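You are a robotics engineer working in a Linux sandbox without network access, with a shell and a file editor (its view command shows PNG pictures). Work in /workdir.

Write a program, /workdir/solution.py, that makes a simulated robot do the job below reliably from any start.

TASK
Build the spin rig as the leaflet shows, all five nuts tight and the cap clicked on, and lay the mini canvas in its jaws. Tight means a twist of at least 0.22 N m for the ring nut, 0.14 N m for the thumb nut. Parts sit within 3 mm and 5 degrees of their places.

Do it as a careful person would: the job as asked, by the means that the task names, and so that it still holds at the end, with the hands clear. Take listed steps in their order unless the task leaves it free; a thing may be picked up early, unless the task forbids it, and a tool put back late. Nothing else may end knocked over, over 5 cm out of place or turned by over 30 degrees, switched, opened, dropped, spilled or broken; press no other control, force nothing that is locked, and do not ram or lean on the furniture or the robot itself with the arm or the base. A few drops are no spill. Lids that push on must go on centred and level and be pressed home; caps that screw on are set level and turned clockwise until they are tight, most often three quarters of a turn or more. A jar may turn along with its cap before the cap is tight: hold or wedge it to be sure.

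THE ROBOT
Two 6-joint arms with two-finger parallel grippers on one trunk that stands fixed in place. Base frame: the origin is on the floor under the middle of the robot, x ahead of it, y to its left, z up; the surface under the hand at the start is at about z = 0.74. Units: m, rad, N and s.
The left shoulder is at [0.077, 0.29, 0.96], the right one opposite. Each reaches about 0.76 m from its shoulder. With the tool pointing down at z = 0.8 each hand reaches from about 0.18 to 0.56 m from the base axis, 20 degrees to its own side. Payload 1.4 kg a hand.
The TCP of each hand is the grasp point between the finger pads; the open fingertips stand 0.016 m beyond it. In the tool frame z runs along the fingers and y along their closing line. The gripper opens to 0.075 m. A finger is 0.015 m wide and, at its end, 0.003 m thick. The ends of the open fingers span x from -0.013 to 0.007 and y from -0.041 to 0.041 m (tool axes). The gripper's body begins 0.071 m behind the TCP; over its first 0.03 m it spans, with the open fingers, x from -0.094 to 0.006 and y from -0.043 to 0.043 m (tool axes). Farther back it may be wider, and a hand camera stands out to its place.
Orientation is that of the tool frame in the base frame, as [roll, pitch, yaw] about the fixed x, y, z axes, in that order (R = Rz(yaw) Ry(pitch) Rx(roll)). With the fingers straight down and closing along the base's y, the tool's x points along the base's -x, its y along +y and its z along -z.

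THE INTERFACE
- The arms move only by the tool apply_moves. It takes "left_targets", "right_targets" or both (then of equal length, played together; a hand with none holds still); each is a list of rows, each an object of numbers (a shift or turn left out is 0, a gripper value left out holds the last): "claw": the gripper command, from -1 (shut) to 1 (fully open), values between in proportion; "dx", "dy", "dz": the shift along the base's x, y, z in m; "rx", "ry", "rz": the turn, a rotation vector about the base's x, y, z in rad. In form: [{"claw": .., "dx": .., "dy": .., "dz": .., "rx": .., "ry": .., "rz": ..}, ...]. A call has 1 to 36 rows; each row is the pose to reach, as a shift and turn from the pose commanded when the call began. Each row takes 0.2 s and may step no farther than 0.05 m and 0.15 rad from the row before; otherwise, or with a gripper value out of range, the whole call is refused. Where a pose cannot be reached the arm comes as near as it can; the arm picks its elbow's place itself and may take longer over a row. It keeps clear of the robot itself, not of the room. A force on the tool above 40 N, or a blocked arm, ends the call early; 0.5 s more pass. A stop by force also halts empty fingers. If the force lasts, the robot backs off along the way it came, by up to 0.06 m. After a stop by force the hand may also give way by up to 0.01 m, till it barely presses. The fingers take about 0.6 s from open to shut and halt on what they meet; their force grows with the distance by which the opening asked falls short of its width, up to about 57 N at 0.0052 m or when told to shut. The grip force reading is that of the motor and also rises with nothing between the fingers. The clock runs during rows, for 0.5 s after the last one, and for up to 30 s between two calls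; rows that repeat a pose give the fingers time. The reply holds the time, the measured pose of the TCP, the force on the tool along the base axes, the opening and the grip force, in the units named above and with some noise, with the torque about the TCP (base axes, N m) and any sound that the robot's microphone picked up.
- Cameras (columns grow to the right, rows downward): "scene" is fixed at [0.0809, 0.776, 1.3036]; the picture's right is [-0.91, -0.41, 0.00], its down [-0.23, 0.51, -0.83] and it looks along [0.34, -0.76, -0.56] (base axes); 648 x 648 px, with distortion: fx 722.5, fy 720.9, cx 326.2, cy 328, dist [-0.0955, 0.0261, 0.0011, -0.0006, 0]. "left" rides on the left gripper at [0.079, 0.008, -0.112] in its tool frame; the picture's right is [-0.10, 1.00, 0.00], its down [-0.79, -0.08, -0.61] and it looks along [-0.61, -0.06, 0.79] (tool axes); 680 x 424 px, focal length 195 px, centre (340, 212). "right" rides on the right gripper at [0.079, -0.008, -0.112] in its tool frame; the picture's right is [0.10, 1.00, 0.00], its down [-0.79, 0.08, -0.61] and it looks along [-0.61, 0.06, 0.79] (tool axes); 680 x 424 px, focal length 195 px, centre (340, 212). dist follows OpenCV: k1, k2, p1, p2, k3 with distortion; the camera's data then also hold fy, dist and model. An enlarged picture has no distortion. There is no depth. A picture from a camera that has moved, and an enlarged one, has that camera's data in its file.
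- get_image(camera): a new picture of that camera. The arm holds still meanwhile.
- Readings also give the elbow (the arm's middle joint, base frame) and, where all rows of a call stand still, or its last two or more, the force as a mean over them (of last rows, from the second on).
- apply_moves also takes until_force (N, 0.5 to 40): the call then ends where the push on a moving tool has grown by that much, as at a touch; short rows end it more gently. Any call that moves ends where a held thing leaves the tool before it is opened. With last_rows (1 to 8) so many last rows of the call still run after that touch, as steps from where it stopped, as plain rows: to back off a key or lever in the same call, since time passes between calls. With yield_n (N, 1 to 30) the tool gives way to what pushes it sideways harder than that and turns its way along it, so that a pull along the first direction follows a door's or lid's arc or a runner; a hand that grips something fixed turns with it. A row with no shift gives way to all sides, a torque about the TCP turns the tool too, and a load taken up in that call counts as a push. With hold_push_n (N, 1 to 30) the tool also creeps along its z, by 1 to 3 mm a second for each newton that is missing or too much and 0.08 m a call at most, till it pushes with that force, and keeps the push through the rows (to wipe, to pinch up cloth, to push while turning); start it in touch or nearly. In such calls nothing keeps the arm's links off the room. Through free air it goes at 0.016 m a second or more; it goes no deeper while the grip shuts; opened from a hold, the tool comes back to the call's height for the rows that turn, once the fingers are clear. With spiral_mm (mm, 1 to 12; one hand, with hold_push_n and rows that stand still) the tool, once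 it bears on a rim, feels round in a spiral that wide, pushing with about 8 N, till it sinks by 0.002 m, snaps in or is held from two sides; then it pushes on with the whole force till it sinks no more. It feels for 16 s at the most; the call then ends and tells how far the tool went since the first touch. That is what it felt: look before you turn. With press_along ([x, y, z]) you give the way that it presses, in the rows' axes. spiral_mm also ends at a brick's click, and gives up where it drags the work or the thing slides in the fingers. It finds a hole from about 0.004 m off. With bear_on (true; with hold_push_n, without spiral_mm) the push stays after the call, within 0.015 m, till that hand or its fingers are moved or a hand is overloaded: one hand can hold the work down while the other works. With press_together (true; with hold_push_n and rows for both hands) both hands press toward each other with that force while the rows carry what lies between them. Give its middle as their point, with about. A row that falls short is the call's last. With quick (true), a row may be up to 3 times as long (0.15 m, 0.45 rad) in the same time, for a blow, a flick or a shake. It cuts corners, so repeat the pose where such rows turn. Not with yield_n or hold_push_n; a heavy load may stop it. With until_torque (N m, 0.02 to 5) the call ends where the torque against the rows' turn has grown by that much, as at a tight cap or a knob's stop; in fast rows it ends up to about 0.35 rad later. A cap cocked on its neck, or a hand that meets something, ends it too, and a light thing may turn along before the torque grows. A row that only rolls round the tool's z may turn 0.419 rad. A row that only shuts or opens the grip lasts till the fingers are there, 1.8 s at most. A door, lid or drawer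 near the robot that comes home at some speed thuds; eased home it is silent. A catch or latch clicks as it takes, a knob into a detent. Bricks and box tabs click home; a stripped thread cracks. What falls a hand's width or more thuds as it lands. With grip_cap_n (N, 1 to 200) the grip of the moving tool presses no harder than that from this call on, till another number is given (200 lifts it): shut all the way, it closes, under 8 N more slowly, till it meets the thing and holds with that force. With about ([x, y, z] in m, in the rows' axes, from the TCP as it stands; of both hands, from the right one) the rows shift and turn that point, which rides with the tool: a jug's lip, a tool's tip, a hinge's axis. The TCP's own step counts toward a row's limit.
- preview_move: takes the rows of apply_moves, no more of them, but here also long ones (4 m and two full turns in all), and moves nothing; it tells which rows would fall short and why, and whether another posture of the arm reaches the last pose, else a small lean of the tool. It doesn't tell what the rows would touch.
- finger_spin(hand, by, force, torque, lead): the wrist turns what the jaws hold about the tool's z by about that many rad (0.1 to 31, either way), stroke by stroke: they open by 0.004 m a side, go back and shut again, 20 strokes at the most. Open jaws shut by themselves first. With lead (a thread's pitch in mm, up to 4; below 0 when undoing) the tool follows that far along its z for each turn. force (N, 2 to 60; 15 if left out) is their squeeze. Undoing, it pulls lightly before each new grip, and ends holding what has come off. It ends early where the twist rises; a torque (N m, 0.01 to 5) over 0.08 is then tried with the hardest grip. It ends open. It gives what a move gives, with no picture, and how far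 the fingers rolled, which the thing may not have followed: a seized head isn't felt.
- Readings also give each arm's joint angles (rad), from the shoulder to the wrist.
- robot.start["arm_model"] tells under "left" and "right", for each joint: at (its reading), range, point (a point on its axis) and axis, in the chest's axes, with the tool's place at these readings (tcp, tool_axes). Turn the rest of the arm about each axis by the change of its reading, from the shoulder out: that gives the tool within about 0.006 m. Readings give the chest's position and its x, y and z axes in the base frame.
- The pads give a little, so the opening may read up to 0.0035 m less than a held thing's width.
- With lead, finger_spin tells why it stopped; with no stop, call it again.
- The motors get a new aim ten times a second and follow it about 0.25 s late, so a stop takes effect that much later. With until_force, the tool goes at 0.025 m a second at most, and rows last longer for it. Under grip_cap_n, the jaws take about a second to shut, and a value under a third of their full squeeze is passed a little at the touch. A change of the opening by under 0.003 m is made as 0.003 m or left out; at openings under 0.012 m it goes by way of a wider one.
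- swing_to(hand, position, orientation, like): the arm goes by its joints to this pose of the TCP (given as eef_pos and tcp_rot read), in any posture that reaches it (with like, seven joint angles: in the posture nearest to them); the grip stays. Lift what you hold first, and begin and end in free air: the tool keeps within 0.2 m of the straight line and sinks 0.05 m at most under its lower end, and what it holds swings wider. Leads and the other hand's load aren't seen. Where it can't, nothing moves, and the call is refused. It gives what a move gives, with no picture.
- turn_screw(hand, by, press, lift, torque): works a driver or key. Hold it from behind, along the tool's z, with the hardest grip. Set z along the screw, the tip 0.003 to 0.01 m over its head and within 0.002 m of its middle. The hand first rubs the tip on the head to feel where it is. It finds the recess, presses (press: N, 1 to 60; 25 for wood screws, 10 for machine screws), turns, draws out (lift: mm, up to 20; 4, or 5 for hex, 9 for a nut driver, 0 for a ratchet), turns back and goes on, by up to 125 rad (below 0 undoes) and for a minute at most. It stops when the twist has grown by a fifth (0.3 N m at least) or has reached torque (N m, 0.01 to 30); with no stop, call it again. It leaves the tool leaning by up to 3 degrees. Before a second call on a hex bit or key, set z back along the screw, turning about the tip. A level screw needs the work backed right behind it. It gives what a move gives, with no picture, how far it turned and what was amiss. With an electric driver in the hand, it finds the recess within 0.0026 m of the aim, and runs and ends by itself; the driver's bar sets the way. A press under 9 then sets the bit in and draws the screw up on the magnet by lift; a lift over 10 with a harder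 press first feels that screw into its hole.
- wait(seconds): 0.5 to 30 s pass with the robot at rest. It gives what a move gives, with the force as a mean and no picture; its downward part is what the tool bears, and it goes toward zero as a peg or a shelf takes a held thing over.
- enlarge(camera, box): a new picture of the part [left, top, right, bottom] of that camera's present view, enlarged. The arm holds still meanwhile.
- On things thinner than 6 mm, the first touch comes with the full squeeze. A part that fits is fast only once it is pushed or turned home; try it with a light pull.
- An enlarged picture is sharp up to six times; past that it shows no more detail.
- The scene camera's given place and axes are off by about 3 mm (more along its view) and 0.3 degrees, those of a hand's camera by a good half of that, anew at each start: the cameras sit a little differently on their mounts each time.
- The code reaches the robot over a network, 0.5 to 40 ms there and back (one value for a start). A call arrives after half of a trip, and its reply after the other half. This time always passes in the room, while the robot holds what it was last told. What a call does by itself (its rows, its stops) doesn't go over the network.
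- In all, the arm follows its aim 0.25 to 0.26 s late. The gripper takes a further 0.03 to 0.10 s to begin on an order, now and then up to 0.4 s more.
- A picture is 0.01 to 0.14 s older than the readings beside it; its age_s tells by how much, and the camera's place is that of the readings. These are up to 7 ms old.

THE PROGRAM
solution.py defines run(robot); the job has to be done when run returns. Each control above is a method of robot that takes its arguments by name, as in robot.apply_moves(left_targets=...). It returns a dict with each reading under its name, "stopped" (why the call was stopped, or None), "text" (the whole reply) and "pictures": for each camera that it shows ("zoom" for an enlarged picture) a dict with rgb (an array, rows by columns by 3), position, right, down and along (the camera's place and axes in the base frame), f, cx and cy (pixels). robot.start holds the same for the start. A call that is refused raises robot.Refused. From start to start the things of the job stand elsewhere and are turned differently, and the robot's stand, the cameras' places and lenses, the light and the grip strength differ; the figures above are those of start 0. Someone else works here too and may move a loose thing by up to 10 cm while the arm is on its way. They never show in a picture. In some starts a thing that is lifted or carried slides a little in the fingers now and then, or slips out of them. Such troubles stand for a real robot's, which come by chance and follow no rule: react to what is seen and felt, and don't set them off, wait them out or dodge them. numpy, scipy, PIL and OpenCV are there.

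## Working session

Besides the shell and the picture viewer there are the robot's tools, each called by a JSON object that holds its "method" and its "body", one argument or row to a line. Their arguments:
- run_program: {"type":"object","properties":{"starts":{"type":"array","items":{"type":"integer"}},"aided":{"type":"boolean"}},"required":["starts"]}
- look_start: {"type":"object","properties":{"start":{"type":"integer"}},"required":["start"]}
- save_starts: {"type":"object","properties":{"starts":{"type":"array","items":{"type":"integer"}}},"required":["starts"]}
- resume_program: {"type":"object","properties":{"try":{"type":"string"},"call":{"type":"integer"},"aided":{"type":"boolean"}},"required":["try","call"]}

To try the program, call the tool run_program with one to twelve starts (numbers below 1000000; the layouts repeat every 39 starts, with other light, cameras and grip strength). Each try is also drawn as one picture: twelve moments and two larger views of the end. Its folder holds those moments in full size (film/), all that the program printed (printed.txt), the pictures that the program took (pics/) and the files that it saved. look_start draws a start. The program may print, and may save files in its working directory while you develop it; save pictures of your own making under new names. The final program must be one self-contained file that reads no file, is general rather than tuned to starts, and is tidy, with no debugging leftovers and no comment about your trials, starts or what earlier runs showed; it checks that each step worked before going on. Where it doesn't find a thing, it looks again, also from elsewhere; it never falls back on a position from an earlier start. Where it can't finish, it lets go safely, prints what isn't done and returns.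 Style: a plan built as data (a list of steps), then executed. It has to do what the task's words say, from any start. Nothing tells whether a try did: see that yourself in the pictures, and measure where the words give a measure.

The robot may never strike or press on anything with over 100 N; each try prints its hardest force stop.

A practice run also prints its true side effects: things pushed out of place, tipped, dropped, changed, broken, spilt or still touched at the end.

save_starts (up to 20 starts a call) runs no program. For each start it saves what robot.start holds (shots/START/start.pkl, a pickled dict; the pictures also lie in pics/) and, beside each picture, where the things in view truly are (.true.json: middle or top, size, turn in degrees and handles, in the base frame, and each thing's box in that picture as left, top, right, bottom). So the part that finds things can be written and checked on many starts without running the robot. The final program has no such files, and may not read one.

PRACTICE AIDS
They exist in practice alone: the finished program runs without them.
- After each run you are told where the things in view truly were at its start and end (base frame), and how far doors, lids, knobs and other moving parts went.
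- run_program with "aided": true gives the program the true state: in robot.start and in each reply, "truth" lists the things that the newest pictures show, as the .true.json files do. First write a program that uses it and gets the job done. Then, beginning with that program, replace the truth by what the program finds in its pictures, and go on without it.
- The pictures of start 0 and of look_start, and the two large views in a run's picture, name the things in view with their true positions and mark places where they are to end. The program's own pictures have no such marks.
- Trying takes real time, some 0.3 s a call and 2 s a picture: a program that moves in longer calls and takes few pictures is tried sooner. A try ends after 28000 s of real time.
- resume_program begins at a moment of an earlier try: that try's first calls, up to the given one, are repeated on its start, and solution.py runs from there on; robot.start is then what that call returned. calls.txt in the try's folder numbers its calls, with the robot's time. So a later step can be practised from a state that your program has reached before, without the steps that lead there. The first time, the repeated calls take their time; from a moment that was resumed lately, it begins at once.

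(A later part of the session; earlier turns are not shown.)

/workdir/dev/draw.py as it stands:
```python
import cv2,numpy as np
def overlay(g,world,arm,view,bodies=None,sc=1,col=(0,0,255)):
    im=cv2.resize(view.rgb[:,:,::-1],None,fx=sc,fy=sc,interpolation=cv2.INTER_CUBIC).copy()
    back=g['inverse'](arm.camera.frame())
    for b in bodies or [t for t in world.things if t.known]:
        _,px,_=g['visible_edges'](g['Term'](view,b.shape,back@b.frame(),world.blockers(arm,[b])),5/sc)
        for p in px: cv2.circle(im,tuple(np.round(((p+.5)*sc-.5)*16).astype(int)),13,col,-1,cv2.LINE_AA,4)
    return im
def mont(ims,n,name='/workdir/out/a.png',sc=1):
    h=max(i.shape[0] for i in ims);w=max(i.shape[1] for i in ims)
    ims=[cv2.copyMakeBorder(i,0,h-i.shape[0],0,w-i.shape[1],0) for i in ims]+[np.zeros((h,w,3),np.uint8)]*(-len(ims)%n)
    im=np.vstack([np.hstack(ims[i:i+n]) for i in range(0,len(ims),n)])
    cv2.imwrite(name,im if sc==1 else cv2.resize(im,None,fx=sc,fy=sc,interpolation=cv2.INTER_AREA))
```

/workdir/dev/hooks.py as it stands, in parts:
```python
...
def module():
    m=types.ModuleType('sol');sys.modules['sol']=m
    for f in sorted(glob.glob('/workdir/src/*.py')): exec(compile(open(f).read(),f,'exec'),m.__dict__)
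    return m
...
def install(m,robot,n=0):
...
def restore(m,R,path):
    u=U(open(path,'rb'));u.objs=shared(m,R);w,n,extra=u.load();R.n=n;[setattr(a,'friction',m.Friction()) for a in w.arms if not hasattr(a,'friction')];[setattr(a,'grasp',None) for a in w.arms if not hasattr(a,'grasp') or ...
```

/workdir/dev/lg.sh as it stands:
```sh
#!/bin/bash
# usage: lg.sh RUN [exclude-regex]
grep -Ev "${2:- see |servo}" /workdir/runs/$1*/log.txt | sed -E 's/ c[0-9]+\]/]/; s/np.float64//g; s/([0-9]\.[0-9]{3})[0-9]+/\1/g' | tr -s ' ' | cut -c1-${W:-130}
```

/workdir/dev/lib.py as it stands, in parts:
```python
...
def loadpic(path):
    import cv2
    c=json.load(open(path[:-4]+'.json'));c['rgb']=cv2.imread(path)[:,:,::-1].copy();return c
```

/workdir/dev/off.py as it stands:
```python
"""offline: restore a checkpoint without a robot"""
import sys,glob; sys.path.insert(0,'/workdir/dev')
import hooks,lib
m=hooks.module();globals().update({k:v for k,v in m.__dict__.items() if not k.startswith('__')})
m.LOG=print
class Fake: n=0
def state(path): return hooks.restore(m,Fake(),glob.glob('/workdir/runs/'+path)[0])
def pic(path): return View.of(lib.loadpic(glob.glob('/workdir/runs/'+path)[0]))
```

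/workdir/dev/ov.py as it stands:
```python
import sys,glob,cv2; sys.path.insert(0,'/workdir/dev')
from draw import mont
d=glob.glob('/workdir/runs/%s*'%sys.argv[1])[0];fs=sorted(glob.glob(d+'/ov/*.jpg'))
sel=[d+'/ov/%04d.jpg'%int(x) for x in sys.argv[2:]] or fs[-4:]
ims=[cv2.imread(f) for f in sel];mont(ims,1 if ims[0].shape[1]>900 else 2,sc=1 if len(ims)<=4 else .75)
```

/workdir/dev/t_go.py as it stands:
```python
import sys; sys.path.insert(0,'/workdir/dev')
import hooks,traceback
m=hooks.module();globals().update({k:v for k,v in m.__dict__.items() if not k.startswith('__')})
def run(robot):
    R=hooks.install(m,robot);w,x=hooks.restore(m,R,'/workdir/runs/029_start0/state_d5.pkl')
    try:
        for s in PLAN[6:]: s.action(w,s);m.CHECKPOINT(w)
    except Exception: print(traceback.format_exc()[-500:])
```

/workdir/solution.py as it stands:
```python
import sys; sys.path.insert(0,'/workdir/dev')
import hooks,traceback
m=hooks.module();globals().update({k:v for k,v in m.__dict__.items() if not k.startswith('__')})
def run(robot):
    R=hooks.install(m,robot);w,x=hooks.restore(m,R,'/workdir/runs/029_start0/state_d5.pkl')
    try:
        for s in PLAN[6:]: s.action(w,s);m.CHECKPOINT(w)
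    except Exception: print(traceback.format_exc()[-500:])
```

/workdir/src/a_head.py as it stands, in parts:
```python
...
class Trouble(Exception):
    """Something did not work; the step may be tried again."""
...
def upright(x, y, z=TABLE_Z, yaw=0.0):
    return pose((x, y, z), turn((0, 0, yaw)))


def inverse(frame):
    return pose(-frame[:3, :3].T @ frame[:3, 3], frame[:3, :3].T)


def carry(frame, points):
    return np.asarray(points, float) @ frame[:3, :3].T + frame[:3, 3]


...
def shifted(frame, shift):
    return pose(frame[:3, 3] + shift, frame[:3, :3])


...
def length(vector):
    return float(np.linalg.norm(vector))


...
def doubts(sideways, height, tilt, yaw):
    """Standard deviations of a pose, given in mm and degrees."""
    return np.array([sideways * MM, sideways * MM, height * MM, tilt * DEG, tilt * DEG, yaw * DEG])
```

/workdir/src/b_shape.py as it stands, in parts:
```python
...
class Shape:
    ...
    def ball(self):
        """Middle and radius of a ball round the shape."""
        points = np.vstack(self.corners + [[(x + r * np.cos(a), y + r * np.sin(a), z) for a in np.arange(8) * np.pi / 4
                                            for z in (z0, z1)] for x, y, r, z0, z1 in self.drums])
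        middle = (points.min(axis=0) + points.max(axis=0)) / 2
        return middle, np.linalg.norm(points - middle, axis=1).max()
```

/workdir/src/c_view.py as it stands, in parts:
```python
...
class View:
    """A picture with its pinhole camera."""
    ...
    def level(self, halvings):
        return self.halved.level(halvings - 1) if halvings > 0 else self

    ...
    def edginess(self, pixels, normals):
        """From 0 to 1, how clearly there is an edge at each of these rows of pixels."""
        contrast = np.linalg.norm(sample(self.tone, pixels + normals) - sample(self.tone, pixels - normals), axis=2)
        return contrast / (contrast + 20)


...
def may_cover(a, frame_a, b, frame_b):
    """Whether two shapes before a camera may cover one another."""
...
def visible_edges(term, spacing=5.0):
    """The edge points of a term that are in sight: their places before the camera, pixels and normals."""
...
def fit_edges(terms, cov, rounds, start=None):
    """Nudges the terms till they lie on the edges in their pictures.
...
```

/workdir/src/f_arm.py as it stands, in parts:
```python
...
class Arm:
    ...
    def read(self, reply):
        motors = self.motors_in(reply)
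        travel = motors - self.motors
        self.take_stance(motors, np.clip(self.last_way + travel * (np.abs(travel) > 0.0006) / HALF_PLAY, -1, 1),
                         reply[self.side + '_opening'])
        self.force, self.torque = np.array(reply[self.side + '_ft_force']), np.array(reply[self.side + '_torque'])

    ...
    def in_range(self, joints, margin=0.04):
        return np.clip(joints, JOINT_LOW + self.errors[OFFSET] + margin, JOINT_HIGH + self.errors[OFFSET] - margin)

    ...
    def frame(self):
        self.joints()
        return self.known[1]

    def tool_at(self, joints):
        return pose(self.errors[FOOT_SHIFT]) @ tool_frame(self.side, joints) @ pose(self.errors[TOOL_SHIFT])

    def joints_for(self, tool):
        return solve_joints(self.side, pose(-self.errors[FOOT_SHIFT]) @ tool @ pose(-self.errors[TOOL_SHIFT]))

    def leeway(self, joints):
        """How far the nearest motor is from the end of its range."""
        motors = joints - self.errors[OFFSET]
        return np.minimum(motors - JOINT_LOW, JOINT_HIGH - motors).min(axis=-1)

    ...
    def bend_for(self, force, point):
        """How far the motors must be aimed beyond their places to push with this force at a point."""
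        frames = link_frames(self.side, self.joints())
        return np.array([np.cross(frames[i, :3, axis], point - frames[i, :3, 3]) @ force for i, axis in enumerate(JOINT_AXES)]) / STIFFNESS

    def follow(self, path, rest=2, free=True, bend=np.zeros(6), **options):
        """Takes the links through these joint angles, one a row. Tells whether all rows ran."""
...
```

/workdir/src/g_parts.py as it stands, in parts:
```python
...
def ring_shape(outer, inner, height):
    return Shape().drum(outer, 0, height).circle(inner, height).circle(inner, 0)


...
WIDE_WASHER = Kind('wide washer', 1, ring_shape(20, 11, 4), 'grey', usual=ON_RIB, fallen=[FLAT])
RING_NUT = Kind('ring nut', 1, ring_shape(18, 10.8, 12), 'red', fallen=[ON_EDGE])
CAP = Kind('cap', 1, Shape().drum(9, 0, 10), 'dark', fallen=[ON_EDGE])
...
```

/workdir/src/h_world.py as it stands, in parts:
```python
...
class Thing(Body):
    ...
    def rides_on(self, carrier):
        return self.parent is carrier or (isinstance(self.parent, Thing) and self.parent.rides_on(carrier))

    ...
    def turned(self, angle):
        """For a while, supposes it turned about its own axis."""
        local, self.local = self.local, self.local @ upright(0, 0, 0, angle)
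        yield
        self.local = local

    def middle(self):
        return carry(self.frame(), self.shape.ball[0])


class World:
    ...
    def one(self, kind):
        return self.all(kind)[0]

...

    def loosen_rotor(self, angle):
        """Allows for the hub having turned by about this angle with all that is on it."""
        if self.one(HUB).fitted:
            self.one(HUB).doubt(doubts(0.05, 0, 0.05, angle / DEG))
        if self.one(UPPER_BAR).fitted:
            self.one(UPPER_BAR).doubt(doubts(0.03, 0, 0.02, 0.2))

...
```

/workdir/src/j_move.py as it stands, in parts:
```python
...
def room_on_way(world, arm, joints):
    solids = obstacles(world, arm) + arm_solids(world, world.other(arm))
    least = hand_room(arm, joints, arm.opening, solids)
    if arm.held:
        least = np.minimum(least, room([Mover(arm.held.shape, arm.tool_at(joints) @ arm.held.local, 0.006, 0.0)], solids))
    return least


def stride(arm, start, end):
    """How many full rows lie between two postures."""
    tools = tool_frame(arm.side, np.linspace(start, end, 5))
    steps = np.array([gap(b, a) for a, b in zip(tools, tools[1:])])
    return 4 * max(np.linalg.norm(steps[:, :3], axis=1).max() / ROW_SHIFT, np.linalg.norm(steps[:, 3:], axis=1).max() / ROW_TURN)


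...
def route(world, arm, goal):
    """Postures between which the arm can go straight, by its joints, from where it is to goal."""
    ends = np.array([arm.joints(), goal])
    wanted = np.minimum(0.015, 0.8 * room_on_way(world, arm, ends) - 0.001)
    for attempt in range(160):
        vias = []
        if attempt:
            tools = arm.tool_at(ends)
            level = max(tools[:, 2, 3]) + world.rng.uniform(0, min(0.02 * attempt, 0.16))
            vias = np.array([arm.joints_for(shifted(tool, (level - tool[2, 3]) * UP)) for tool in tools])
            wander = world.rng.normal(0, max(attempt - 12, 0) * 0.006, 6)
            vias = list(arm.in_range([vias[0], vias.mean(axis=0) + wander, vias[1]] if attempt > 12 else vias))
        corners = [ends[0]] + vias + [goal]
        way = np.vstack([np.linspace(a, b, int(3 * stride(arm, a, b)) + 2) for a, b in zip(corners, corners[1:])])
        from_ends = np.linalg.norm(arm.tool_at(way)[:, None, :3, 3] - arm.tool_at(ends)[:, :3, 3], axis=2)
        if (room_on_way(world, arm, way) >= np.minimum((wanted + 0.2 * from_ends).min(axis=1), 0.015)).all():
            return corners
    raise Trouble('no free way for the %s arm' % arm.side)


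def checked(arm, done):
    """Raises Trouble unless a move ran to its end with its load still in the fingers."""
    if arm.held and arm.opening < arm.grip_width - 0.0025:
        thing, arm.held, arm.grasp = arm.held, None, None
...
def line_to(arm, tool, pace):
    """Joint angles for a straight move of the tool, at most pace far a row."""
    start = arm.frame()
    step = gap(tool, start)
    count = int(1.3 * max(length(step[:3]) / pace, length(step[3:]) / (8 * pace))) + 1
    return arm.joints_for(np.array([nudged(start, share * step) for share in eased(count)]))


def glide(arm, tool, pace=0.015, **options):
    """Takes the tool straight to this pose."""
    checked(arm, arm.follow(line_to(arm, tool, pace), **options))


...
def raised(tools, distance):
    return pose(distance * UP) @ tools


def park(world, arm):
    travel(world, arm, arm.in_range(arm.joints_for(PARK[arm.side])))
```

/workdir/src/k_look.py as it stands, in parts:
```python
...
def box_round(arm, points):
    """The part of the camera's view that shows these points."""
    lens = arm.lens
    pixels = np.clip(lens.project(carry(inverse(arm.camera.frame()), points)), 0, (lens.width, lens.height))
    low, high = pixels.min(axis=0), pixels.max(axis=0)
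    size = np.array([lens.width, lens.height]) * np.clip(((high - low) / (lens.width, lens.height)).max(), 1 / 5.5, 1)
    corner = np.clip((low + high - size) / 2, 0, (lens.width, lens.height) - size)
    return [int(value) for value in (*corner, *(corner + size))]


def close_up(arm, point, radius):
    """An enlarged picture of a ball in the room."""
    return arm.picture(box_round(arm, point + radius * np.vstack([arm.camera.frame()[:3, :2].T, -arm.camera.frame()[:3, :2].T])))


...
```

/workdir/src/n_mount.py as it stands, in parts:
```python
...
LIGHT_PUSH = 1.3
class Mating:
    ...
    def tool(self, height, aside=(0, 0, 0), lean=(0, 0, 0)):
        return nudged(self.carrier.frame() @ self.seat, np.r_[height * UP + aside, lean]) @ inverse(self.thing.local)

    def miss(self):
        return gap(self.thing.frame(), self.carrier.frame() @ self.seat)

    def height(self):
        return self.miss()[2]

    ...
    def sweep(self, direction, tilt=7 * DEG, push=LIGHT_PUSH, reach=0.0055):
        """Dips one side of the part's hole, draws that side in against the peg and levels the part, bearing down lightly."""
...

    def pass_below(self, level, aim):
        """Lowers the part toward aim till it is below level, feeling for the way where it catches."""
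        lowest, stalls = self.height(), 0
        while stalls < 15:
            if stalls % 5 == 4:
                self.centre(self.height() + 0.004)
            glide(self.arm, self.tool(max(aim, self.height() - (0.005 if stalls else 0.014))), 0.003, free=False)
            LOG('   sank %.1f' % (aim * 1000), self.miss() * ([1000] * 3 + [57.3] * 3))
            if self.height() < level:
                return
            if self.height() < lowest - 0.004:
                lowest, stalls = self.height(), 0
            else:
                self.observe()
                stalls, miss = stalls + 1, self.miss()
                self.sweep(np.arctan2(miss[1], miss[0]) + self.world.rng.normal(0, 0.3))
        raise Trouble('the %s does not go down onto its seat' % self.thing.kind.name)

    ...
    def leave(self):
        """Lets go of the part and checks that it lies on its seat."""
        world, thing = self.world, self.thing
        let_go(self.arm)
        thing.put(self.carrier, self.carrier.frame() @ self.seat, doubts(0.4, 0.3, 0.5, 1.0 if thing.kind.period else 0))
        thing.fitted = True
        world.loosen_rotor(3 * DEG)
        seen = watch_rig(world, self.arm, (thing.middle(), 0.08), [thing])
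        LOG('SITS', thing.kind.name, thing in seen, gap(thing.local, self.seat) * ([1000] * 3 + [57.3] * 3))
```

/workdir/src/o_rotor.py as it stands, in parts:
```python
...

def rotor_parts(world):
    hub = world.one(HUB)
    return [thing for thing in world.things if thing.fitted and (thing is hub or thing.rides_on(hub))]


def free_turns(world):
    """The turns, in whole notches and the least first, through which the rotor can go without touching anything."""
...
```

```bash
cd /workdir && python - <<'E'
p='src/h_world.py';s=open(p).read()
s=s.replace('''    def loosen_rotor(self, angle):''','''    def rotor(self):
        hub = self.one(HUB)
        return [thing for thing in self.things if thing.fitted and (thing is hub or thing.rides_on(hub))]

    def loosen_rotor(self, angle):''')
open(p,'w').write(s)
p='src/o_rotor.py';s=open(p).read()
s=s.replace('''def rotor_parts(world):
    hub = world.one(HUB)
    return [thing for thing in world.things if thing.fitted and (thing is hub or thing.rides_on(hub))]


''','').replace('rotor_parts(world)','world.rotor()')
open(p,'w').write(s)
p='src/m_handle.py';s=open(p).read()
s=s.replace('''def servo(''','''def scan_rotor(world, arm):
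    """Tries all turns of the rotor on a picture, and takes the one that meets clearly the most edges."""
    hub = world.one(HUB)
    parts = [part for part in world.rotor() if part.kind.period and (part is not hub or len(world.rotor()) == 1)]
    radius = max(part.shape.ball[1] for part in parts)
    view, back = close_up(arm, hub.middle(), radius + 0.03), inverse(arm.camera.frame())
    view = view.level(int(np.log2(max(view.focal * radius / length(carry(back, hub.middle())) / 60, 1))))
    blockers = [item for item in world.blockers(arm, parts) if item[0].ball[1] > 0.021]
    angles, merits = np.arange(0, 360 if len(parts) > 2 else 180) * DEG, []
    for angle in angles:
        with hub.turned(angle):
            edges = [visible_edges(Term(view, part.shape, back @ part.frame(), blockers), 2.0) for part in parts]
        merits.append(sum(np.sum(view.edginess(pixels[None], normals) - 0.2) for _, pixels, normals in edges if len(pixels)))
    LOG('scan', np.argmax(merits), np.max(merits) - np.median(merits))
    if np.max(merits) > np.median(merits) + 12:
        hub.local = hub.local @ upright(0, 0, 0, angles[np.argmax(merits)])


def servo(''')
open(p,'w').write(s)
p='src/n_mount.py';s=open(p).read()
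s=s.replace('''        LOG('SITS',''','''        if thing.kind is HUB:
            scan_rotor(world, self.arm)
        LOG('SITS',''')
s=s.replace('''    def pass_below(''','''    def wag(self, angle, push=LIGHT_PUSH):
        """Turns the part to and fro, bearing down lightly."""
        angles = np.interp(np.arange(1, 19), (0, 4, 13, 18), (0, angle, -angle, 0))
        tools = [self.tool(self.height(), lean=yaw * UP) for yaw in angles]
        checked(self.arm, self.arm.follow(self.arm.joints_for(np.array(tools)), rest=0, free=False,
                                          bend=self.arm.bend_for(-push * UP, self.thing.frame()[:3, 3])))
        LOG('   wagged', self.miss() * ([1000] * 3 + [57.3] * 3))

    def pass_below(''')
s=s.replace('''                self.sweep(np.arctan2(miss[1], miss[0]) + self.world.rng.normal(0, 0.3))
''','''                if self.thing.kind in (LOWER_BAR, UPPER_BAR) and self.height() < 0.012:
                    self.wag(min(2 + 1.5 * stalls, 10) * DEG * (-1) ** stalls)
                else:
                    self.sweep(np.arctan2(miss[1], miss[0]) + self.world.rng.normal(0, 0.3))
''')
open(p,'w').write(s)
p='dev/t_go.py';s=open(p).read()
s=s.replace("    try:\n","    try:\n        scan_rotor(w,min(w.arms,key=lambda a:length(a.frame()[:2,3]-w.one(HUB).frame()[:2,3])))\n")
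open(p,'w').write(s)
E
cp dev/t_go.py solution.py
```

```text
(no output)
```

{"method": "resume_program", "body": {
  "try": "029_start0",
  "call": 280
}}

```text
start 0: the program ran to its end; ended at 428 s after 53 calls; force stops 0; side effects: spin high is still touched; picture: runs/031_start0/film.png
truly, at the start (base frame, m): round rig base middle [0.348, 0.043, 0.786], turned -86.0 degrees; bearing washer middle [0.2, -0.21, 0.754], turned 88.0 degrees; bearing washer middle [0.182, -0.314, 0.754], turned 91.0 degrees; ball cage middle [0.198, -0.262, 0.755], turned 88.0 degrees; splash sleeve middle [0.475, -0.167, 0.757], turned -113.0 degrees; bronze bush middle [0.322, -0.219, 0.759], turned -28.0 degrees; rig hub middle [0.364, -0.298, 0.76], turned -64.0 degrees; lower cross bar middle [0.298, 0.187, 0.753], turned -5.0 degrees; upper cross bar middle [0.357, 0.268, 0.753], turned 5.0 degrees; wide clamp washer middle [0.194, -0.368, 0.754], turned 88.0 degrees; canvas jaw middle [0.354, -0.099, 0.76], turned -158.0 degrees; canvas jaw middle [0.198, -0.091, 0.76], turned -177.0 degrees; canvas jaw middle [0.498, -0.043, 0.76], turned -104.0 degrees; canvas jaw middle [0.327, -0.42, 0.76], turned 8.0 degrees; mini canvas middle [0.57, 0.267, 0.795], turned -110.0 degrees; ring nut middle [0.478, -0.4, 0.746], turned 48.0 degrees
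truly, at the end (base frame, m): round rig base middle [0.348, 0.043, 0.786], turned -86.0 degrees; splash sleeve middle [0.348, 0.044, 0.768], turned -53.0 degrees; bronze bush middle [0.348, 0.043, 0.805], turned -99.0 degrees; rig hub middle [0.347, 0.043, 0.805], turned 50.0 degrees; lower cross bar middle [0.347, 0.043, 0.807], turned -130.0 degrees; upper cross bar middle [0.355, 0.268, 0.802], turned 5.0 degrees; wide clamp washer middle [0.194, -0.368, 0.754], turned 88.0 degrees; canvas jaw middle [0.354, -0.099, 0.76], turned -158.0 degrees; canvas jaw middle [0.198, -0.091, 0.76], turned -177.0 degrees; canvas jaw middle [0.498, -0.043, 0.76], turned -104.0 degrees; canvas jaw middle [0.327, -0.42, 0.76], turned 8.0 degrees; mini canvas middle [0.57, 0.267, 0.795], turned -110.0 degrees; ring nut middle [0.478, -0.4, 0.746], turned 48.0 degrees; spindle cap middle [0.502, -0.268, 0.745], turned 67.0 degrees; thumb nut middle [0.278, 0.369, 0.745], turned 96.0 degrees; thumb nut middle [0.335, 0.341, 0.745], turned -101.0 degrees
elf.catches[0] + ABOVE_ENTRY))
    ~~~~~~~~~^^^^^^^^^^^^^^^^^^^^^^^^^^^^^^^^^^^^^^^^^^^^^^^^^^^^^^^^^^^^^^^^
  File "/workdir/src/m_handle.py", line 68, in go_before
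    travel(world, arm, arm.joints_for(tool))
    ~~~~~~^^^^^^^^^^^^^^^^^^^^^^^^^^^^^^^^^^
  File "/workdir/src/j_move.py", line 116, in travel
    corners = route(world, arm, goal)
  File "/workdir/src/j_move.py", line 100, in route
    raise Trouble('no free way for the %s arm' % arm.side)
sol.Trouble: no free way for the left arm
```

```bash
cd /workdir && dev/lg.sh 031 | head -60; ls runs/031_start0/*.pkl
```

```text
[281 0s] scan 18 54.381
[281 0s] direct 1.259
[281 0s] approach lower bar left cost 1.26 20
[298 376s] shut 29.0 of 30.0
[300 378s] in hand [ 1.5 0.2 1.1 0.3 -0.1 0.2]
[300 378s] place cost 0.196
[305 389s] miss [-0.7 -0.8 52.2 0.3 -0.1 -0.3]
[307 390s] miss [-0.3 -0.8 41.1 -0.1 -0. -0. ]
[307 390s] SAVED 307
[308 392s] sank 33.4 [ 0.4 -1.6 34.4 -0.2 -0.1 -0. ]
[309 394s] sank 26.4 [ 0.5 -1.4 29.6 -0.1 -0. -0. ]
[310 395s] sank 26.4 [ 0.6 -1.9 29.9 -0.1 -0.1 -0.1]
[311 395s] miss [ 0.2 -1.3 29.7 -0. -0.1 -0.1]
[312 400s] swept [-3.1 0.3 25.7 0.2 0.7 -0. ]
[313 401s] sank 26.4 [-1.1 0.6 26.8 -0.4 0.2 0.2]
[314 403s] sank 8.0 [-1.4 -0.7 13.2 -0.4 0.2 0.1]
[315 405s] sank 8.0 [-1. -1.1 7.9 -0.4 0.2 0. ]
[316 405s] miss [-0. -0.8 8.4 -0.3 0. 0. ]
[317 407s] sank 1.4 [-0.2 -0.6 1.8 -0.3 0. 0.1]
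[318 408s] sank -2.0 [-0.6 0. 0.3 -0.3 0. 0. ]
[321 411s] SITS lower bar True [ 0.1 -0.4 0.1 0.1 -0.1 -0. ]
[321 411s] SAVED 321
[321 411s] direct 1.243
[321 411s] approach upper bar left cost 1.24 30
[331 426s] shut 29.1 of 30.0
[333 428s] in hand [ 0.8 0.1 0.5 -0. -0.5 -0.2]
[333 428s] place cost 0.144
runs/031_start0/state_307.pkl
runs/031_start0/state_321.pkl
```

View /workdir/runs/031_start0/film.png

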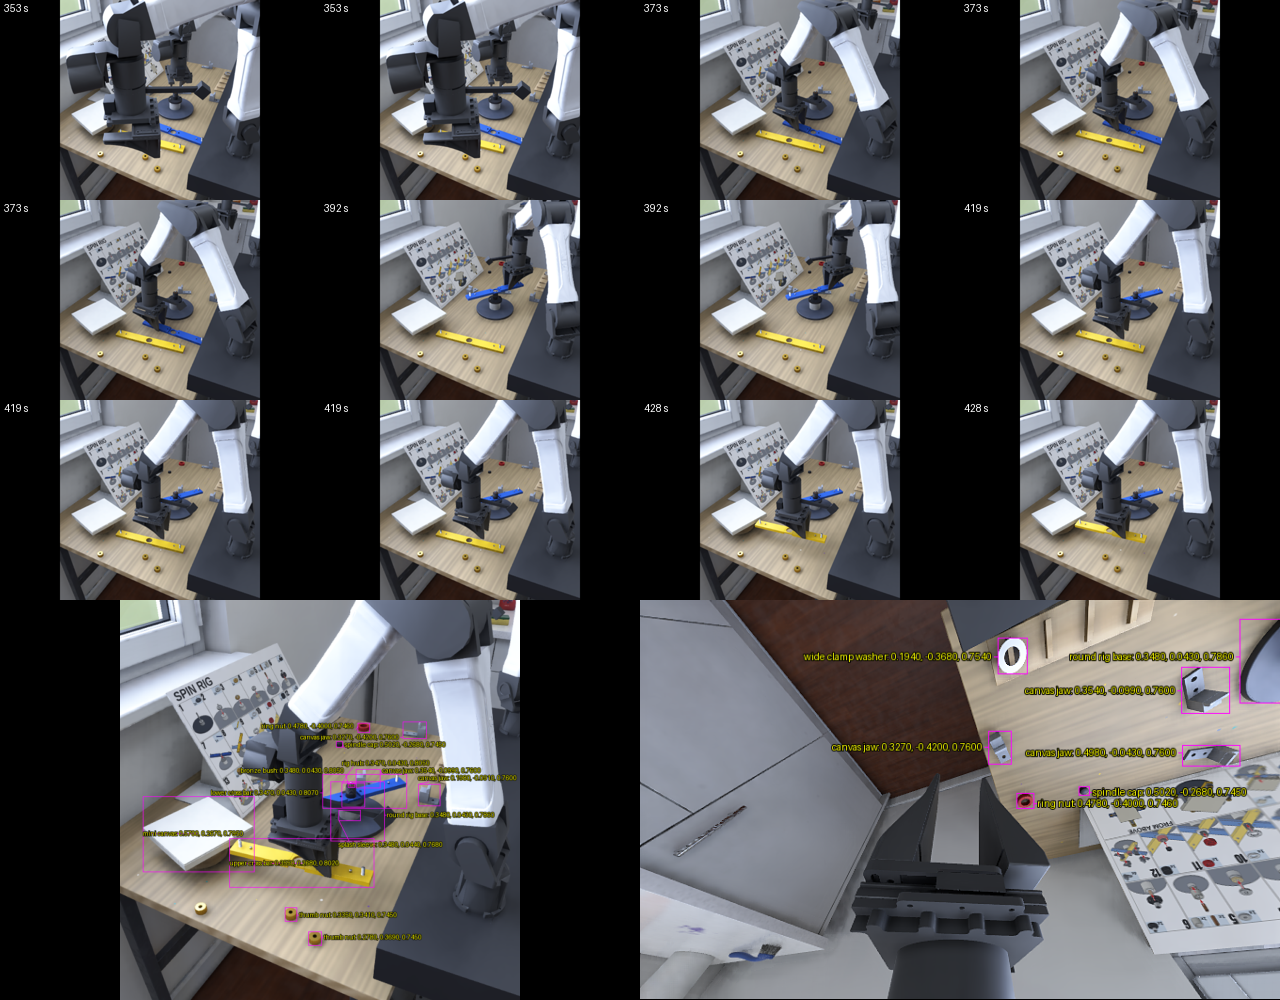

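```bash
cd /workdir && python - <<'E'
p='src/j_move.py';s=open(p).read()
old=s[s.index("    for attempt in range(160):"):s.index("    raise Trouble('no free way")]
new='''    tools = arm.tool_at(ends)
    for attempt in range(200):
        vias = []
        if attempt:
            level = max(tools[:, 2, 3]) + world.rng.uniform(0, min(0.02 * attempt, 0.16))
            asides = world.rng.normal(0, 0.0004 * attempt * (attempt % 2), (2, 3)) * (1, 1, 0)
            vias = np.array([arm.joints_for(shifted(tool, aside + (level - tool[2, 3]) * UP)) for tool, aside in zip(tools, asides)])
            wander = world.rng.normal(0, max(attempt - 12, 0) * 0.005, 6)
            vias = list(arm.in_range([vias[0], vias.mean(axis=0) + wander, vias[1]] if attempt > 12 else vias))
        corners = [ends[0]] + vias + [goal]
        way = np.vstack([np.linspace(a, b, int(3 * stride(arm, a, b)) + 2) for a, b in zip(corners, corners[1:])])
        from_ends = np.linalg.norm(arm.tool_at(way)[:, None, :3, 3] - tools[:, :3, 3], axis=2)
        rise = np.interp(attempt, (30, 150), (0.2, 0.03))
        if (room_on_way(world, arm, way) >= np.minimum((wanted + rise * from_ends).min(axis=1), 0.015)).all():
            return corners
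'''
s=s.replace(old,new)
s=s.replace('''def park(''','''def draw_away(world, arm, shift):
    """Moves the hand by about this much, edging away from what stands close."""
    def merit(aside):
        way = line_to(arm, shifted(arm.frame(), shift + aside), 0.008)
        return np.minimum(room_on_way(world, arm, way), 0.01).mean() - 0.02 * length(aside) + min(arm.leeway(way).min() - 0.02, 0)
    asides = [np.zeros(3)] + [0.018 * np.array([np.cos(a), np.sin(a), 0]) for a in np.arange(8) * np.pi / 4]
    glide(arm, shifted(arm.frame(), shift + max(asides, key=merit)))


def park(''')
open(p,'w').write(s)
p='src/m_handle.py';s=open(p).read()
s=s.replace("    glide(arm, raised(arm.frame(), STANDOFF))\n","    draw_away(world, arm, STANDOFF * UP)\n")
open(p,'w').write(s)
E
cat > dev/go.sh <<'E'
#!/bin/bash
# usage: go.sh RUN CALL 'python body using w, x'
d=$(ls -d /workdir/runs/$1*|head -1)
cat > /workdir/solution.py <<EOF
import sys; sys.path.insert(0,'/workdir/dev')
import hooks,traceback
m=hooks.module();globals().update({k:v for k,v in m.__dict__.items() if not k.startswith('__')})
def run(robot):
    R=hooks.install(m,robot);w,x=hooks.restore(m,R,'$d/state_$2.pkl');LOG=m.LOG
    try:
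$(echo "$3" | sed 's/^/        /')
    except Exception: LOG(traceback.format_exc()[-700:]);m.CHECKPOINT(w)
EOF
E
chmod +x dev/go.sh; dev/go.sh 031 321 'for s in PLAN[7:]: s.action(w,s);m.CHECKPOINT(w)'; cat solution.py
```

```text
import sys; sys.path.insert(0,'/workdir/dev')
import hooks,traceback
m=hooks.module();globals().update({k:v for k,v in m.__dict__.items() if not k.startswith('__')})
def run(robot):
    R=hooks.install(m,robot);w,x=hooks.restore(m,R,'/workdir/runs/031_start0/state_321.pkl');LOG=m.LOG
    try:
        for s in PLAN[7:]: s.action(w,s);m.CHECKPOINT(w)
    except Exception: LOG(traceback.format_exc()[-700:]);m.CHECKPOINT(w)
```

{"method": "resume_program", "body": {
  "try": "031_start0",
  "call": 321
}}

```text
start 0: the program ran to its end; ended at 502 s after 66 calls; force stops 0; side effects: none; picture: runs/032_start0/film.png
truly, at the start (base frame, m): round rig base middle [0.348, 0.043, 0.786], turned -86.0 degrees; bearing washer middle [0.2, -0.21, 0.754], turned 88.0 degrees; bearing washer middle [0.182, -0.314, 0.754], turned 91.0 degrees; ball cage middle [0.198, -0.262, 0.755], turned 88.0 degrees; splash sleeve middle [0.475, -0.167, 0.757], turned -113.0 degrees; bronze bush middle [0.322, -0.219, 0.759], turned -28.0 degrees; rig hub middle [0.364, -0.298, 0.76], turned -64.0 degrees; lower cross bar middle [0.298, 0.187, 0.753], turned -5.0 degrees; upper cross bar middle [0.357, 0.268, 0.753], turned 5.0 degrees; wide clamp washer middle [0.194, -0.368, 0.754], turned 88.0 degrees; canvas jaw middle [0.354, -0.099, 0.76], turned -158.0 degrees; canvas jaw middle [0.198, -0.091, 0.76], turned -177.0 degrees; canvas jaw middle [0.498, -0.043, 0.76], turned -104.0 degrees; canvas jaw middle [0.327, -0.42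, 0.76], turned 8.0 degrees; mini canvas middle [0.57, 0.267, 0.795], turned -110.0 degrees; ring nut middle [0.478, -0.4, 0.746], turned 48.0 degrees
truly, at the end (base frame, m): round rig base middle [0.348, 0.043, 0.786], turned -86.0 degrees; splash sleeve middle [0.348, 0.044, 0.768], turned -53.0 degrees; bronze bush middle [0.348, 0.043, 0.805], turned -98.0 degrees; rig hub middle [0.348, 0.042, 0.805], turned 52.0 degrees; lower cross bar middle [0.348, 0.042, 0.807], turned -129.0 degrees; upper cross bar middle [0.348, 0.042, 0.807], turned -41.0 degrees; wide clamp washer middle [0.348, 0.042, 0.806], turned 65.0 degrees; canvas jaw middle [0.354, -0.099, 0.76], turned -158.0 degrees; canvas jaw middle [0.198, -0.091, 0.76], turned -177.0 degrees; canvas jaw middle [0.498, -0.043, 0.76], turned -104.0 degrees; canvas jaw middle [0.327, -0.42, 0.76], turned 8.0 degrees; mini canvas middle [0.57, 0.267, 0.795], turned -110.0 degrees; ring nut middle [0.478, -0.4, 0.746], turned 48.0 degrees; spindle cap middle [0.502, -0.268, 0.745], turned 67.0 degrees; thumb nut middle [0.278, 0.369, 0.745], turned 96.0 degrees; thumb nut middle [0.173, 0.01, 0.745], turned -97.0 degrees
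```

```bash
cd /workdir && dev/lg.sh 032 | head -70
```

```text
[321 0s] direct 1.243
[321 0s] approach upper bar left cost 1.24 30
[331 426s] shut 29.0 of 30.0
[333 428s] in hand [ 0.3 0. 0.9 -0.2 -0.4 0. ]
[333 428s] place cost 0.142
[336 432s] miss [-0.8 1.3 45.1 1. 1. 0.3]
[338 434s] miss [-0.8 1.2 34.8 0.3 0.2 0. ]
[340 436s] miss [ 0.2 0.3 35.2 0.1 0. -0. ]
[340 436s] SAVED 340
[341 438s] sank 28.4 [-0.1 0.5 26.4 0.2 0.2 0. ]
[342 439s] sank 21.4 [ 0.6 -0. 20.9 0.1 0.1 0. ]
[343 441s] sank 7.0 [0.5 0. 6.5 0.1 0.1 0. ]
[344 441s] miss [ 0.1 0.2 6.6 0.2 -0.2 0. ]
[345 443s] sank 0.4 [ 0.5 -0.2 4.9 0.2 -0.2 0. ]
[346 443s] miss [ 0.4 -0.1 5.2 -0. -0.5 0.1]
[347 448s] wagged [ 0.5 -0.1 3.7 0.3 0.1 0.2]
[348 449s] sank 0.4 [ 0. 0.4 0.8 0.2 -0. -0. ]
[349 450s] sank -2.0 [ 0.2 0.3 0.4 0.1 -0.1 0.1]
[352 453s] SITS upper bar True [ 0. 0.3 0.1 -0.1 0.1 -1.1]
[352 453s] SAVED 352
[352 453s] direct 1.311
[352 453s] approach wide washer right cost 1.31 4
[363 471s] shut 37.9 of 40.0
[365 473s] in hand [-0.6 0. -0.9 -0.1 -0. -0. ]
[365 473s] place cost 0.888
[369 480s] miss [-1. 1. 43.2 -0. -0. 0.2]
[371 482s] miss [-1.2 0.9 29. -0.1 0.2 0.2]
[373 484s] miss [-2.3 -0.7 30. -0.1 0.3 0.2]
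[375 485s] miss [-2.1 -0.5 29.9 -0.2 0.4 -0. ]
[377 486s] miss [-1.5 -0. 30. -0.1 0.2 0.1]
[377 486s] SAVED 377
[378 488s] sank 23.4 [-0.3 1.3 24.3 0.1 0. 0.1]
[379 490s] sank 16.4 [ 0.1 1.6 19.6 0.2 -0.3 0.2]
[380 491s] sank 16.4 [ 0.1 1.5 19.4 0.2 -0.2 0.1]
[381 491s] miss [-0. 1.2 19.7 0.1 -0.3 0.1]
[382 496s] swept [-0.6 -0.5 16.8 -0.5 0. -0.1]
[383 497s] sank 16.4 [-0. -0.5 16.2 -0.4 0.1 -0.2]
[384 499s] sank 1.5 [ 0.1 -0.6 3.4 -0.4 0.1 -0.2]
[387 502s] SITS wide washer True [-0.1 0.1 0.1 -0. -0. 0. ]
[387 502s] SAVED 387
```

```bash
cd /workdir && dev/go.sh 032 387 "
step=Step(RING_NUT,None,on(HUB,22),(17.5,),most_pitch=5,roll_notches=6)
mt=best_mating(w,pick(w,*prepare(w,step)).arm,step);mt.start();m.CHECKPOINT(w,mt)
for i in range(2):
    glide(mt.arm,mt.tool(mt.height()-0.007),0.003,free=False);mt.observe()
m.CHECKPOINT(w,mt)
for i in range(2):
    mt.sweep(i*2.);mt.observe()
m.CHECKPOINT(w,mt);LOG(mt.arm.joints()*57.3)
"
```

```text
(no output)
```

{"method": "resume_program", "body": {
  "try": "032_start0",
  "call": 387
}}

```text
start 0: the program ran to its end; ended at 519 s after 15 calls; force stops 0; side effects: spin ring is still touched; picture: runs/033_start0/film.png
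truly, at the start (base frame, m): round rig base middle [0.348, 0.043, 0.786], turned -86.0 degrees; bearing washer middle [0.2, -0.21, 0.754], turned 88.0 degrees; bearing washer middle [0.182, -0.314, 0.754], turned 91.0 degrees; ball cage middle [0.198, -0.262, 0.755], turned 88.0 degrees; splash sleeve middle [0.475, -0.167, 0.757], turned -113.0 degrees; bronze bush middle [0.322, -0.219, 0.759], turned -28.0 degrees; rig hub middle [0.364, -0.298, 0.76], turned -64.0 degrees; lower cross bar middle [0.298, 0.187, 0.753], turned -5.0 degrees; upper cross bar middle [0.357, 0.268, 0.753], turned 5.0 degrees; wide clamp washer middle [0.194, -0.368, 0.754], turned 88.0 degrees; canvas jaw middle [0.354, -0.099, 0.76], turned -158.0 degrees; canvas jaw middle [0.198, -0.091, 0.76], turned -177.0 degrees; canvas jaw middle [0.498, -0.043, 0.76], turned -104.0 degrees; canvas jaw middle [0.327, -0.42, 0.76], turned 8.0 degrees; mini canvas middle [0.57, 0.267, 0.795], turned -110.0 degrees; ring nut middle [0.478, -0.4, 0.746], turned 48.0 degrees
truly, at the end (base frame, m): round rig base middle [0.348, 0.043, 0.786], turned -86.0 degrees; splash sleeve middle [0.348, 0.044, 0.768], turned -53.0 degrees; bronze bush middle [0.348, 0.043, 0.805], turned -98.0 degrees; rig hub middle [0.348, 0.042, 0.805], turned 52.0 degrees; lower cross bar middle [0.348, 0.042, 0.807], turned -129.0 degrees; upper cross bar middle [0.348, 0.042, 0.807], turned -41.0 degrees; wide clamp washer middle [0.348, 0.042, 0.806], turned 65.0 degrees; canvas jaw middle [0.354, -0.099, 0.76], turned -158.0 degrees; canvas jaw middle [0.198, -0.091, 0.76], turned -177.0 degrees; canvas jaw middle [0.498, -0.043, 0.76], turned -104.0 degrees; canvas jaw middle [0.327, -0.42, 0.76], turned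 8.0 degrees; mini canvas middle [0.57, 0.267, 0.795], turned -110.0 degrees; ring nut middle [0.478, -0.4, 0.793], turned 48.0 degrees; spindle cap middle [0.502, -0.268, 0.745], turned 67.0 degrees; thumb nut middle [0.278, 0.369, 0.745], turned 96.0 degrees; thumb nut middle [0.173, 0.01, 0.745], turned -97.0 degrees
```

```bash
cd /workdir && dev/lg.sh 033 | head -70; python dev/ov.py 033
```

```text
[387 0s] direct 1.195
[387 0s] approach ring nut right cost 1.20 0
[400 517s] shut 34.8 of 36.0
[402 519s] Traceback (most recent call last):
 File "solution.py", line 9, in run
 mt=best_mating(w,pick(w,*prepare(w,step)).arm,step);mt.start();m.CHECKPOINT(w,mt)
 ~~~~^^^^^^^^^^^^^^^^^^^^
 File "/workdir/src/m_handle.py", line 124, in pick
 raise Trouble('the %s does not sit well in the fingers' % thing.kind.name)
sol.Trouble: the ring nut does not sit well in the fingers

[402 519s] SAVED 402
```

View /workdir/out/a.png

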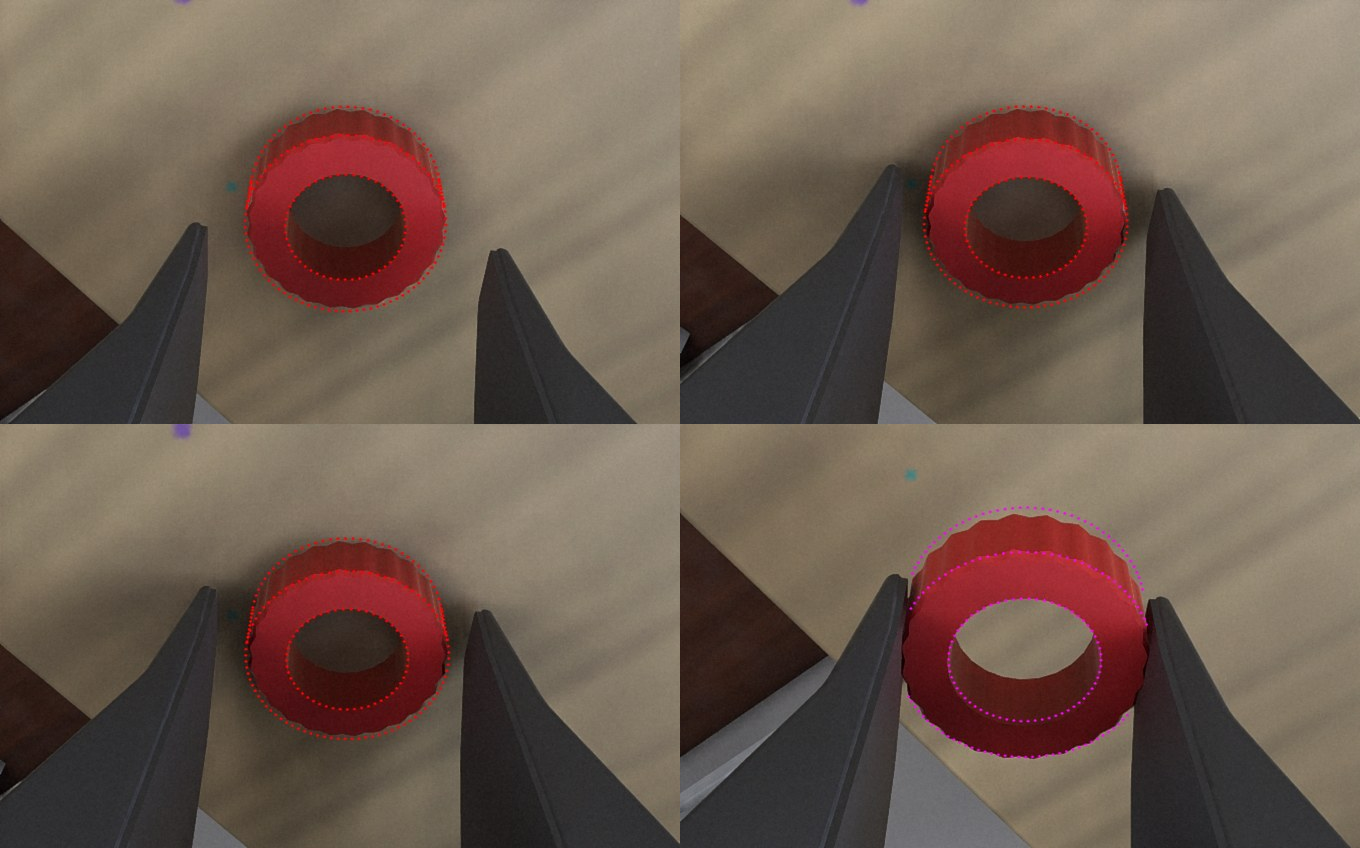

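```bash
cd /workdir && ls runs/033_start0/pics/*.png | tail -5; cat > dev/x.py <<'E'
from off import *
import glob
w,_=state('033*/state_402.pkl');v=View.of(lib.loadpic(sorted(glob.glob('/workdir/runs/033*/pics/*.png'))[-1]));arm=w.arms[1]
nut=w.one(RING_NUT);back=inverse(arm.camera.frame());bl=[b for b in w.blockers(arm,[nut]) if may_cover(nut.shape,back@nut.frame(),*b[:2])]
cov=np.diag(doubts(2,2,2,2)**2);res=[]
for R in (17.3,17.6,17.9):
  for r in (10.6,10.9,11.2):
    for h in (10,10.5,11,11.5,12):
        f=fit_edges([Term(v,ring_shape(R,r,h),back@nut.frame(),bl)],cov,((2,4),(1,4),(1,3),(1,2),(1,2)))
        f2=fit_edges([Term(v,ring_shape(R,r,h),back@nut.frame(),bl)],cov,((0,3),(0,2)),f.steps)
        res.append((f.support[0]+f2.support[0],f.support[0],f2.support[0],R,r,h,*np.r_[f2.steps[0,:3]*1000,f2.steps[0,3:]/DEG]))
for r in sorted(res)[::-1][:8]: print(np.round(r,2).tolist())
E
cd dev && python x.py
```

```text
runs/033_start0/pics/443_zoom.png
runs/033_start0/pics/448_zoom.png
runs/033_start0/pics/450_zoom.png
runs/033_start0/pics/452_zoom.png
runs/033_start0/pics/455_zoom.png
[1.67, 0.89, 0.78, 17.6, 11.2, 12.0, -0.09, -0.19, 2.65, 0.79, -0.31, -0.24]
[1.61, 0.89, 0.72, 17.6, 11.2, 11.5, -0.07, 0.09, 1.76, 1.13, -0.24, -0.19]
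[1.6, 0.87, 0.73, 17.3, 11.2, 12.0, -0.12, -0.15, 1.15, 1.26, -0.29, -0.23]
[1.59, 0.93, 0.66, 17.9, 11.2, 10.5, -0.01, 0.55, 0.69, 1.9, -0.08, -0.06]
[1.58, 0.86, 0.72, 17.9, 11.2, 11.0, -0.03, 0.28, 1.84, 1.43, -0.09, -0.06]
[1.58, 0.87, 0.71, 17.3, 10.9, 11.5, -0.04, 0.27, -1.13, 0.78, -0.12, -0.09]
[1.58, 0.86, 0.72, 17.3, 10.9, 12.0, -0.16, 0.02, 0.03, 0.2, -0.51, -0.4]
[1.56, 0.84, 0.72, 17.3, 10.9, 11.0, -0.0, 0.56, -1.9, 1.07, 0.01, 0.01]
```

```bash
cd /workdir && sed -i "s/ring_shape(18, 10.8, 12)/ring_shape(17.5, 11.05, 12)/" src/g_parts.py && sed -i "s|1 / 5.5, 1)|1 / 3.4, 1)|" src/k_look.py && dev/go.sh 032 387 "
step=Step(RING_NUT,None,on(HUB,22),(17.5,),most_pitch=5,roll_notches=6)
mt=best_mating(w,pick(w,*prepare(w,step)).arm,step);mt.start();m.CHECKPOINT(w,mt)
for i in range(2):
    glide(mt.arm,mt.tool(mt.height()-0.007),0.003,free=False);mt.observe()
m.CHECKPOINT(w,mt)
for i in range(2):
    mt.sweep(i*2.);mt.observe()
m.CHECKPOINT(w,mt);LOG(mt.arm.joints()*57.3)
"
```

```text
(no output)
```

{"method": "resume_program", "body": {
  "try": "032_start0",
  "call": 387
}}

```text
start 0: the program ran to its end; ended at 542 s after 29 calls; force stops 0; side effects: spin ring is still touched; picture: runs/034_start0/film.png
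truly, at the start (base frame, m): round rig base middle [0.348, 0.043, 0.786], turned -86.0 degrees; bearing washer middle [0.2, -0.21, 0.754], turned 88.0 degrees; bearing washer middle [0.182, -0.314, 0.754], turned 91.0 degrees; ball cage middle [0.198, -0.262, 0.755], turned 88.0 degrees; splash sleeve middle [0.475, -0.167, 0.757], turned -113.0 degrees; bronze bush middle [0.322, -0.219, 0.759], turned -28.0 degrees; rig hub middle [0.364, -0.298, 0.76], turned -64.0 degrees; lower cross bar middle [0.298, 0.187, 0.753], turned -5.0 degrees; upper cross bar middle [0.357, 0.268, 0.753], turned 5.0 degrees; wide clamp washer middle [0.194, -0.368, 0.754], turned 88.0 degrees; canvas jaw middle [0.354, -0.099, 0.76], turned -158.0 degrees; canvas jaw middle [0.198, -0.091, 0.76], turned -177.0 degrees; canvas jaw middle [0.498, -0.043, 0.76], turned -104.0 degrees; canvas jaw middle [0.327, -0.42, 0.76], turned 8.0 degrees; mini canvas middle [0.57, 0.267, 0.795], turned -110.0 degrees; ring nut middle [0.478, -0.4, 0.746], turned 48.0 degrees
truly, at the end (base frame, m): round rig base middle [0.348, 0.043, 0.786], turned -86.0 degrees; splash sleeve middle [0.348, 0.044, 0.768], turned -53.0 degrees; bronze bush middle [0.348, 0.043, 0.805], turned -99.0 degrees; rig hub middle [0.348, 0.043, 0.806], turned 51.0 degrees; lower cross bar middle [0.348, 0.042, 0.808], turned -130.0 degrees; upper cross bar middle [0.348, 0.042, 0.808], turned -41.0 degrees; wide clamp washer middle [0.348, 0.043, 0.806], turned 64.0 degrees; canvas jaw middle [0.354, -0.099, 0.76], turned -158.0 degrees; canvas jaw middle [0.198, -0.091, 0.76], turned -177.0 degrees; canvas jaw middle [0.498, -0.043, 0.76], turned -104.0 degrees; canvas jaw middle [0.327, -0.42, 0.76], turned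 8.0 degrees; mini canvas middle [0.57, 0.267, 0.795], turned -110.0 degrees; ring nut middle [0.348, 0.042, 0.819], turned 128.0 degrees; thumb nut middle [0.278, 0.369, 0.745], turned 96.0 degrees; thumb nut middle [0.335, 0.341, 0.745], turned -101.0 degrees; thumb nut middle [0.478, 0.393, 0.745], turned -116.0 degrees
```

```bash
cd /workdir && dev/lg.sh 034 servo | tail -32; python dev/ov.py 034
```

```text
[387 0s] direct 1.195
[387 0s] approach ring nut right cost 1.20 0
[390 509s] see r jaw:0.86/92:1.8 nut:0.95/63:2.4 cap:1.00/34:3.3
[391 509s] see r nut:0.92/217:0.9
[395 513s] see r nut:0.84/246:1.4
[397 515s] see r nut:0.74/277:1.1
[398 516s] shut 34.8 of 36.0
[400 518s] see r nut:0.83/218:0.4
[400 518s] in hand [ 0.5 -0. 0.4 0.5 0.7 -0. ]
[400 518s] place cost 0.523
[403 525s] see r bar:0.85/277:1.0 bar:0.92/177:1.0 base:0.95/63:0.8 jaw:0.89/142:1.1 jaw:0.77/74:0.9 hub:0.94/17:1.0 sleeve:1.00/2
[404 525s] see r nut:0.94/155:0.1 bar:0.86/434:0.3 bar:0.96/202:0.5 base:0.77/43:0.5 hub:0.93/45:0.6 sleeve:1.00/4:0.1 washer:0.90
[404 525s] miss [-3.1 1.8 32.5 -0.8 0.5 0.1]
[406 527s] see r nut:0.95/149:0.1 bar:0.86/420:0.3 bar:0.94/196:0.4 base:0.80/40:0.6 hub:0.87/39:0.5 sleeve:0.80/5:0.3 washer:0.88
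[406 527s] miss [-0.9 1.6 22.7 -0.2 0. 0.4]
[408 529s] see r nut:0.96/147:0.1 bar:0.85/412:0.4 bar:0.95/169:0.4 base:0.70/40:0.7 hub:0.92/39:0.4 sleeve:1.00/5:0.4 washer:0.86
[408 529s] miss [ 0.2 0.5 21.1 -0.3 0.1 0.1]
[408 529s] SAVED 408
[410 531s] see r nut:0.98/146:0.2 bar:0.84/408:0.3 bar:0.96/167:0.1 base:0.80/41:0.6 hub:0.87/38:0.2 sleeve:0.80/5:0.3 washer:0.87
[410 531s] miss [ 0.3 0.5 14.1 -0.3 -0.1 0.1]
[412 533s] see r nut:0.99/144:0.1 bar:0.83/399:0.3 base:0.75/64:0.5 bar:0.93/151:0.3 hub:0.95/40:0.3 sleeve:0.60/5:0.3 washer:0.90
[412 533s] miss [ 0.4 0.2 8.9 -0.1 -0.1 0.1]
[412 533s] SAVED 412
[413 537s] swept [-1.4 -0.4 4.2 0.1 0.5 -0.2]
[414 537s] see r nut:0.99/143:0.4 bar:0.85/387:1.1 base:0.79/75:1.2 hub:0.59/102:1.0 bar:0.78/139:1.0 sleeve:1.00/5:1.2 washer:0.8
[414 537s] miss [-0.6 -0. 4.5 0.6 0. 0.2]
[415 542s] swept [-0.3 1.5 5.3 0.3 -0.1 -0. ]
[416 542s] see r nut:0.96/142:0.2 bar:0.90/386:2.1 base:0.79/75:2.1 bar:0.83/140:1.9 hub:0.63/103:2.0 sleeve:0.00/5:2.1 washer:0.8
[416 542s] miss [-0.2 0. 4.3 0.2 0. 0.4]
[416 542s] SAVED 416
[416 542s] [48.1 55.5 57.4 66.1 -0.8 13.2]
```

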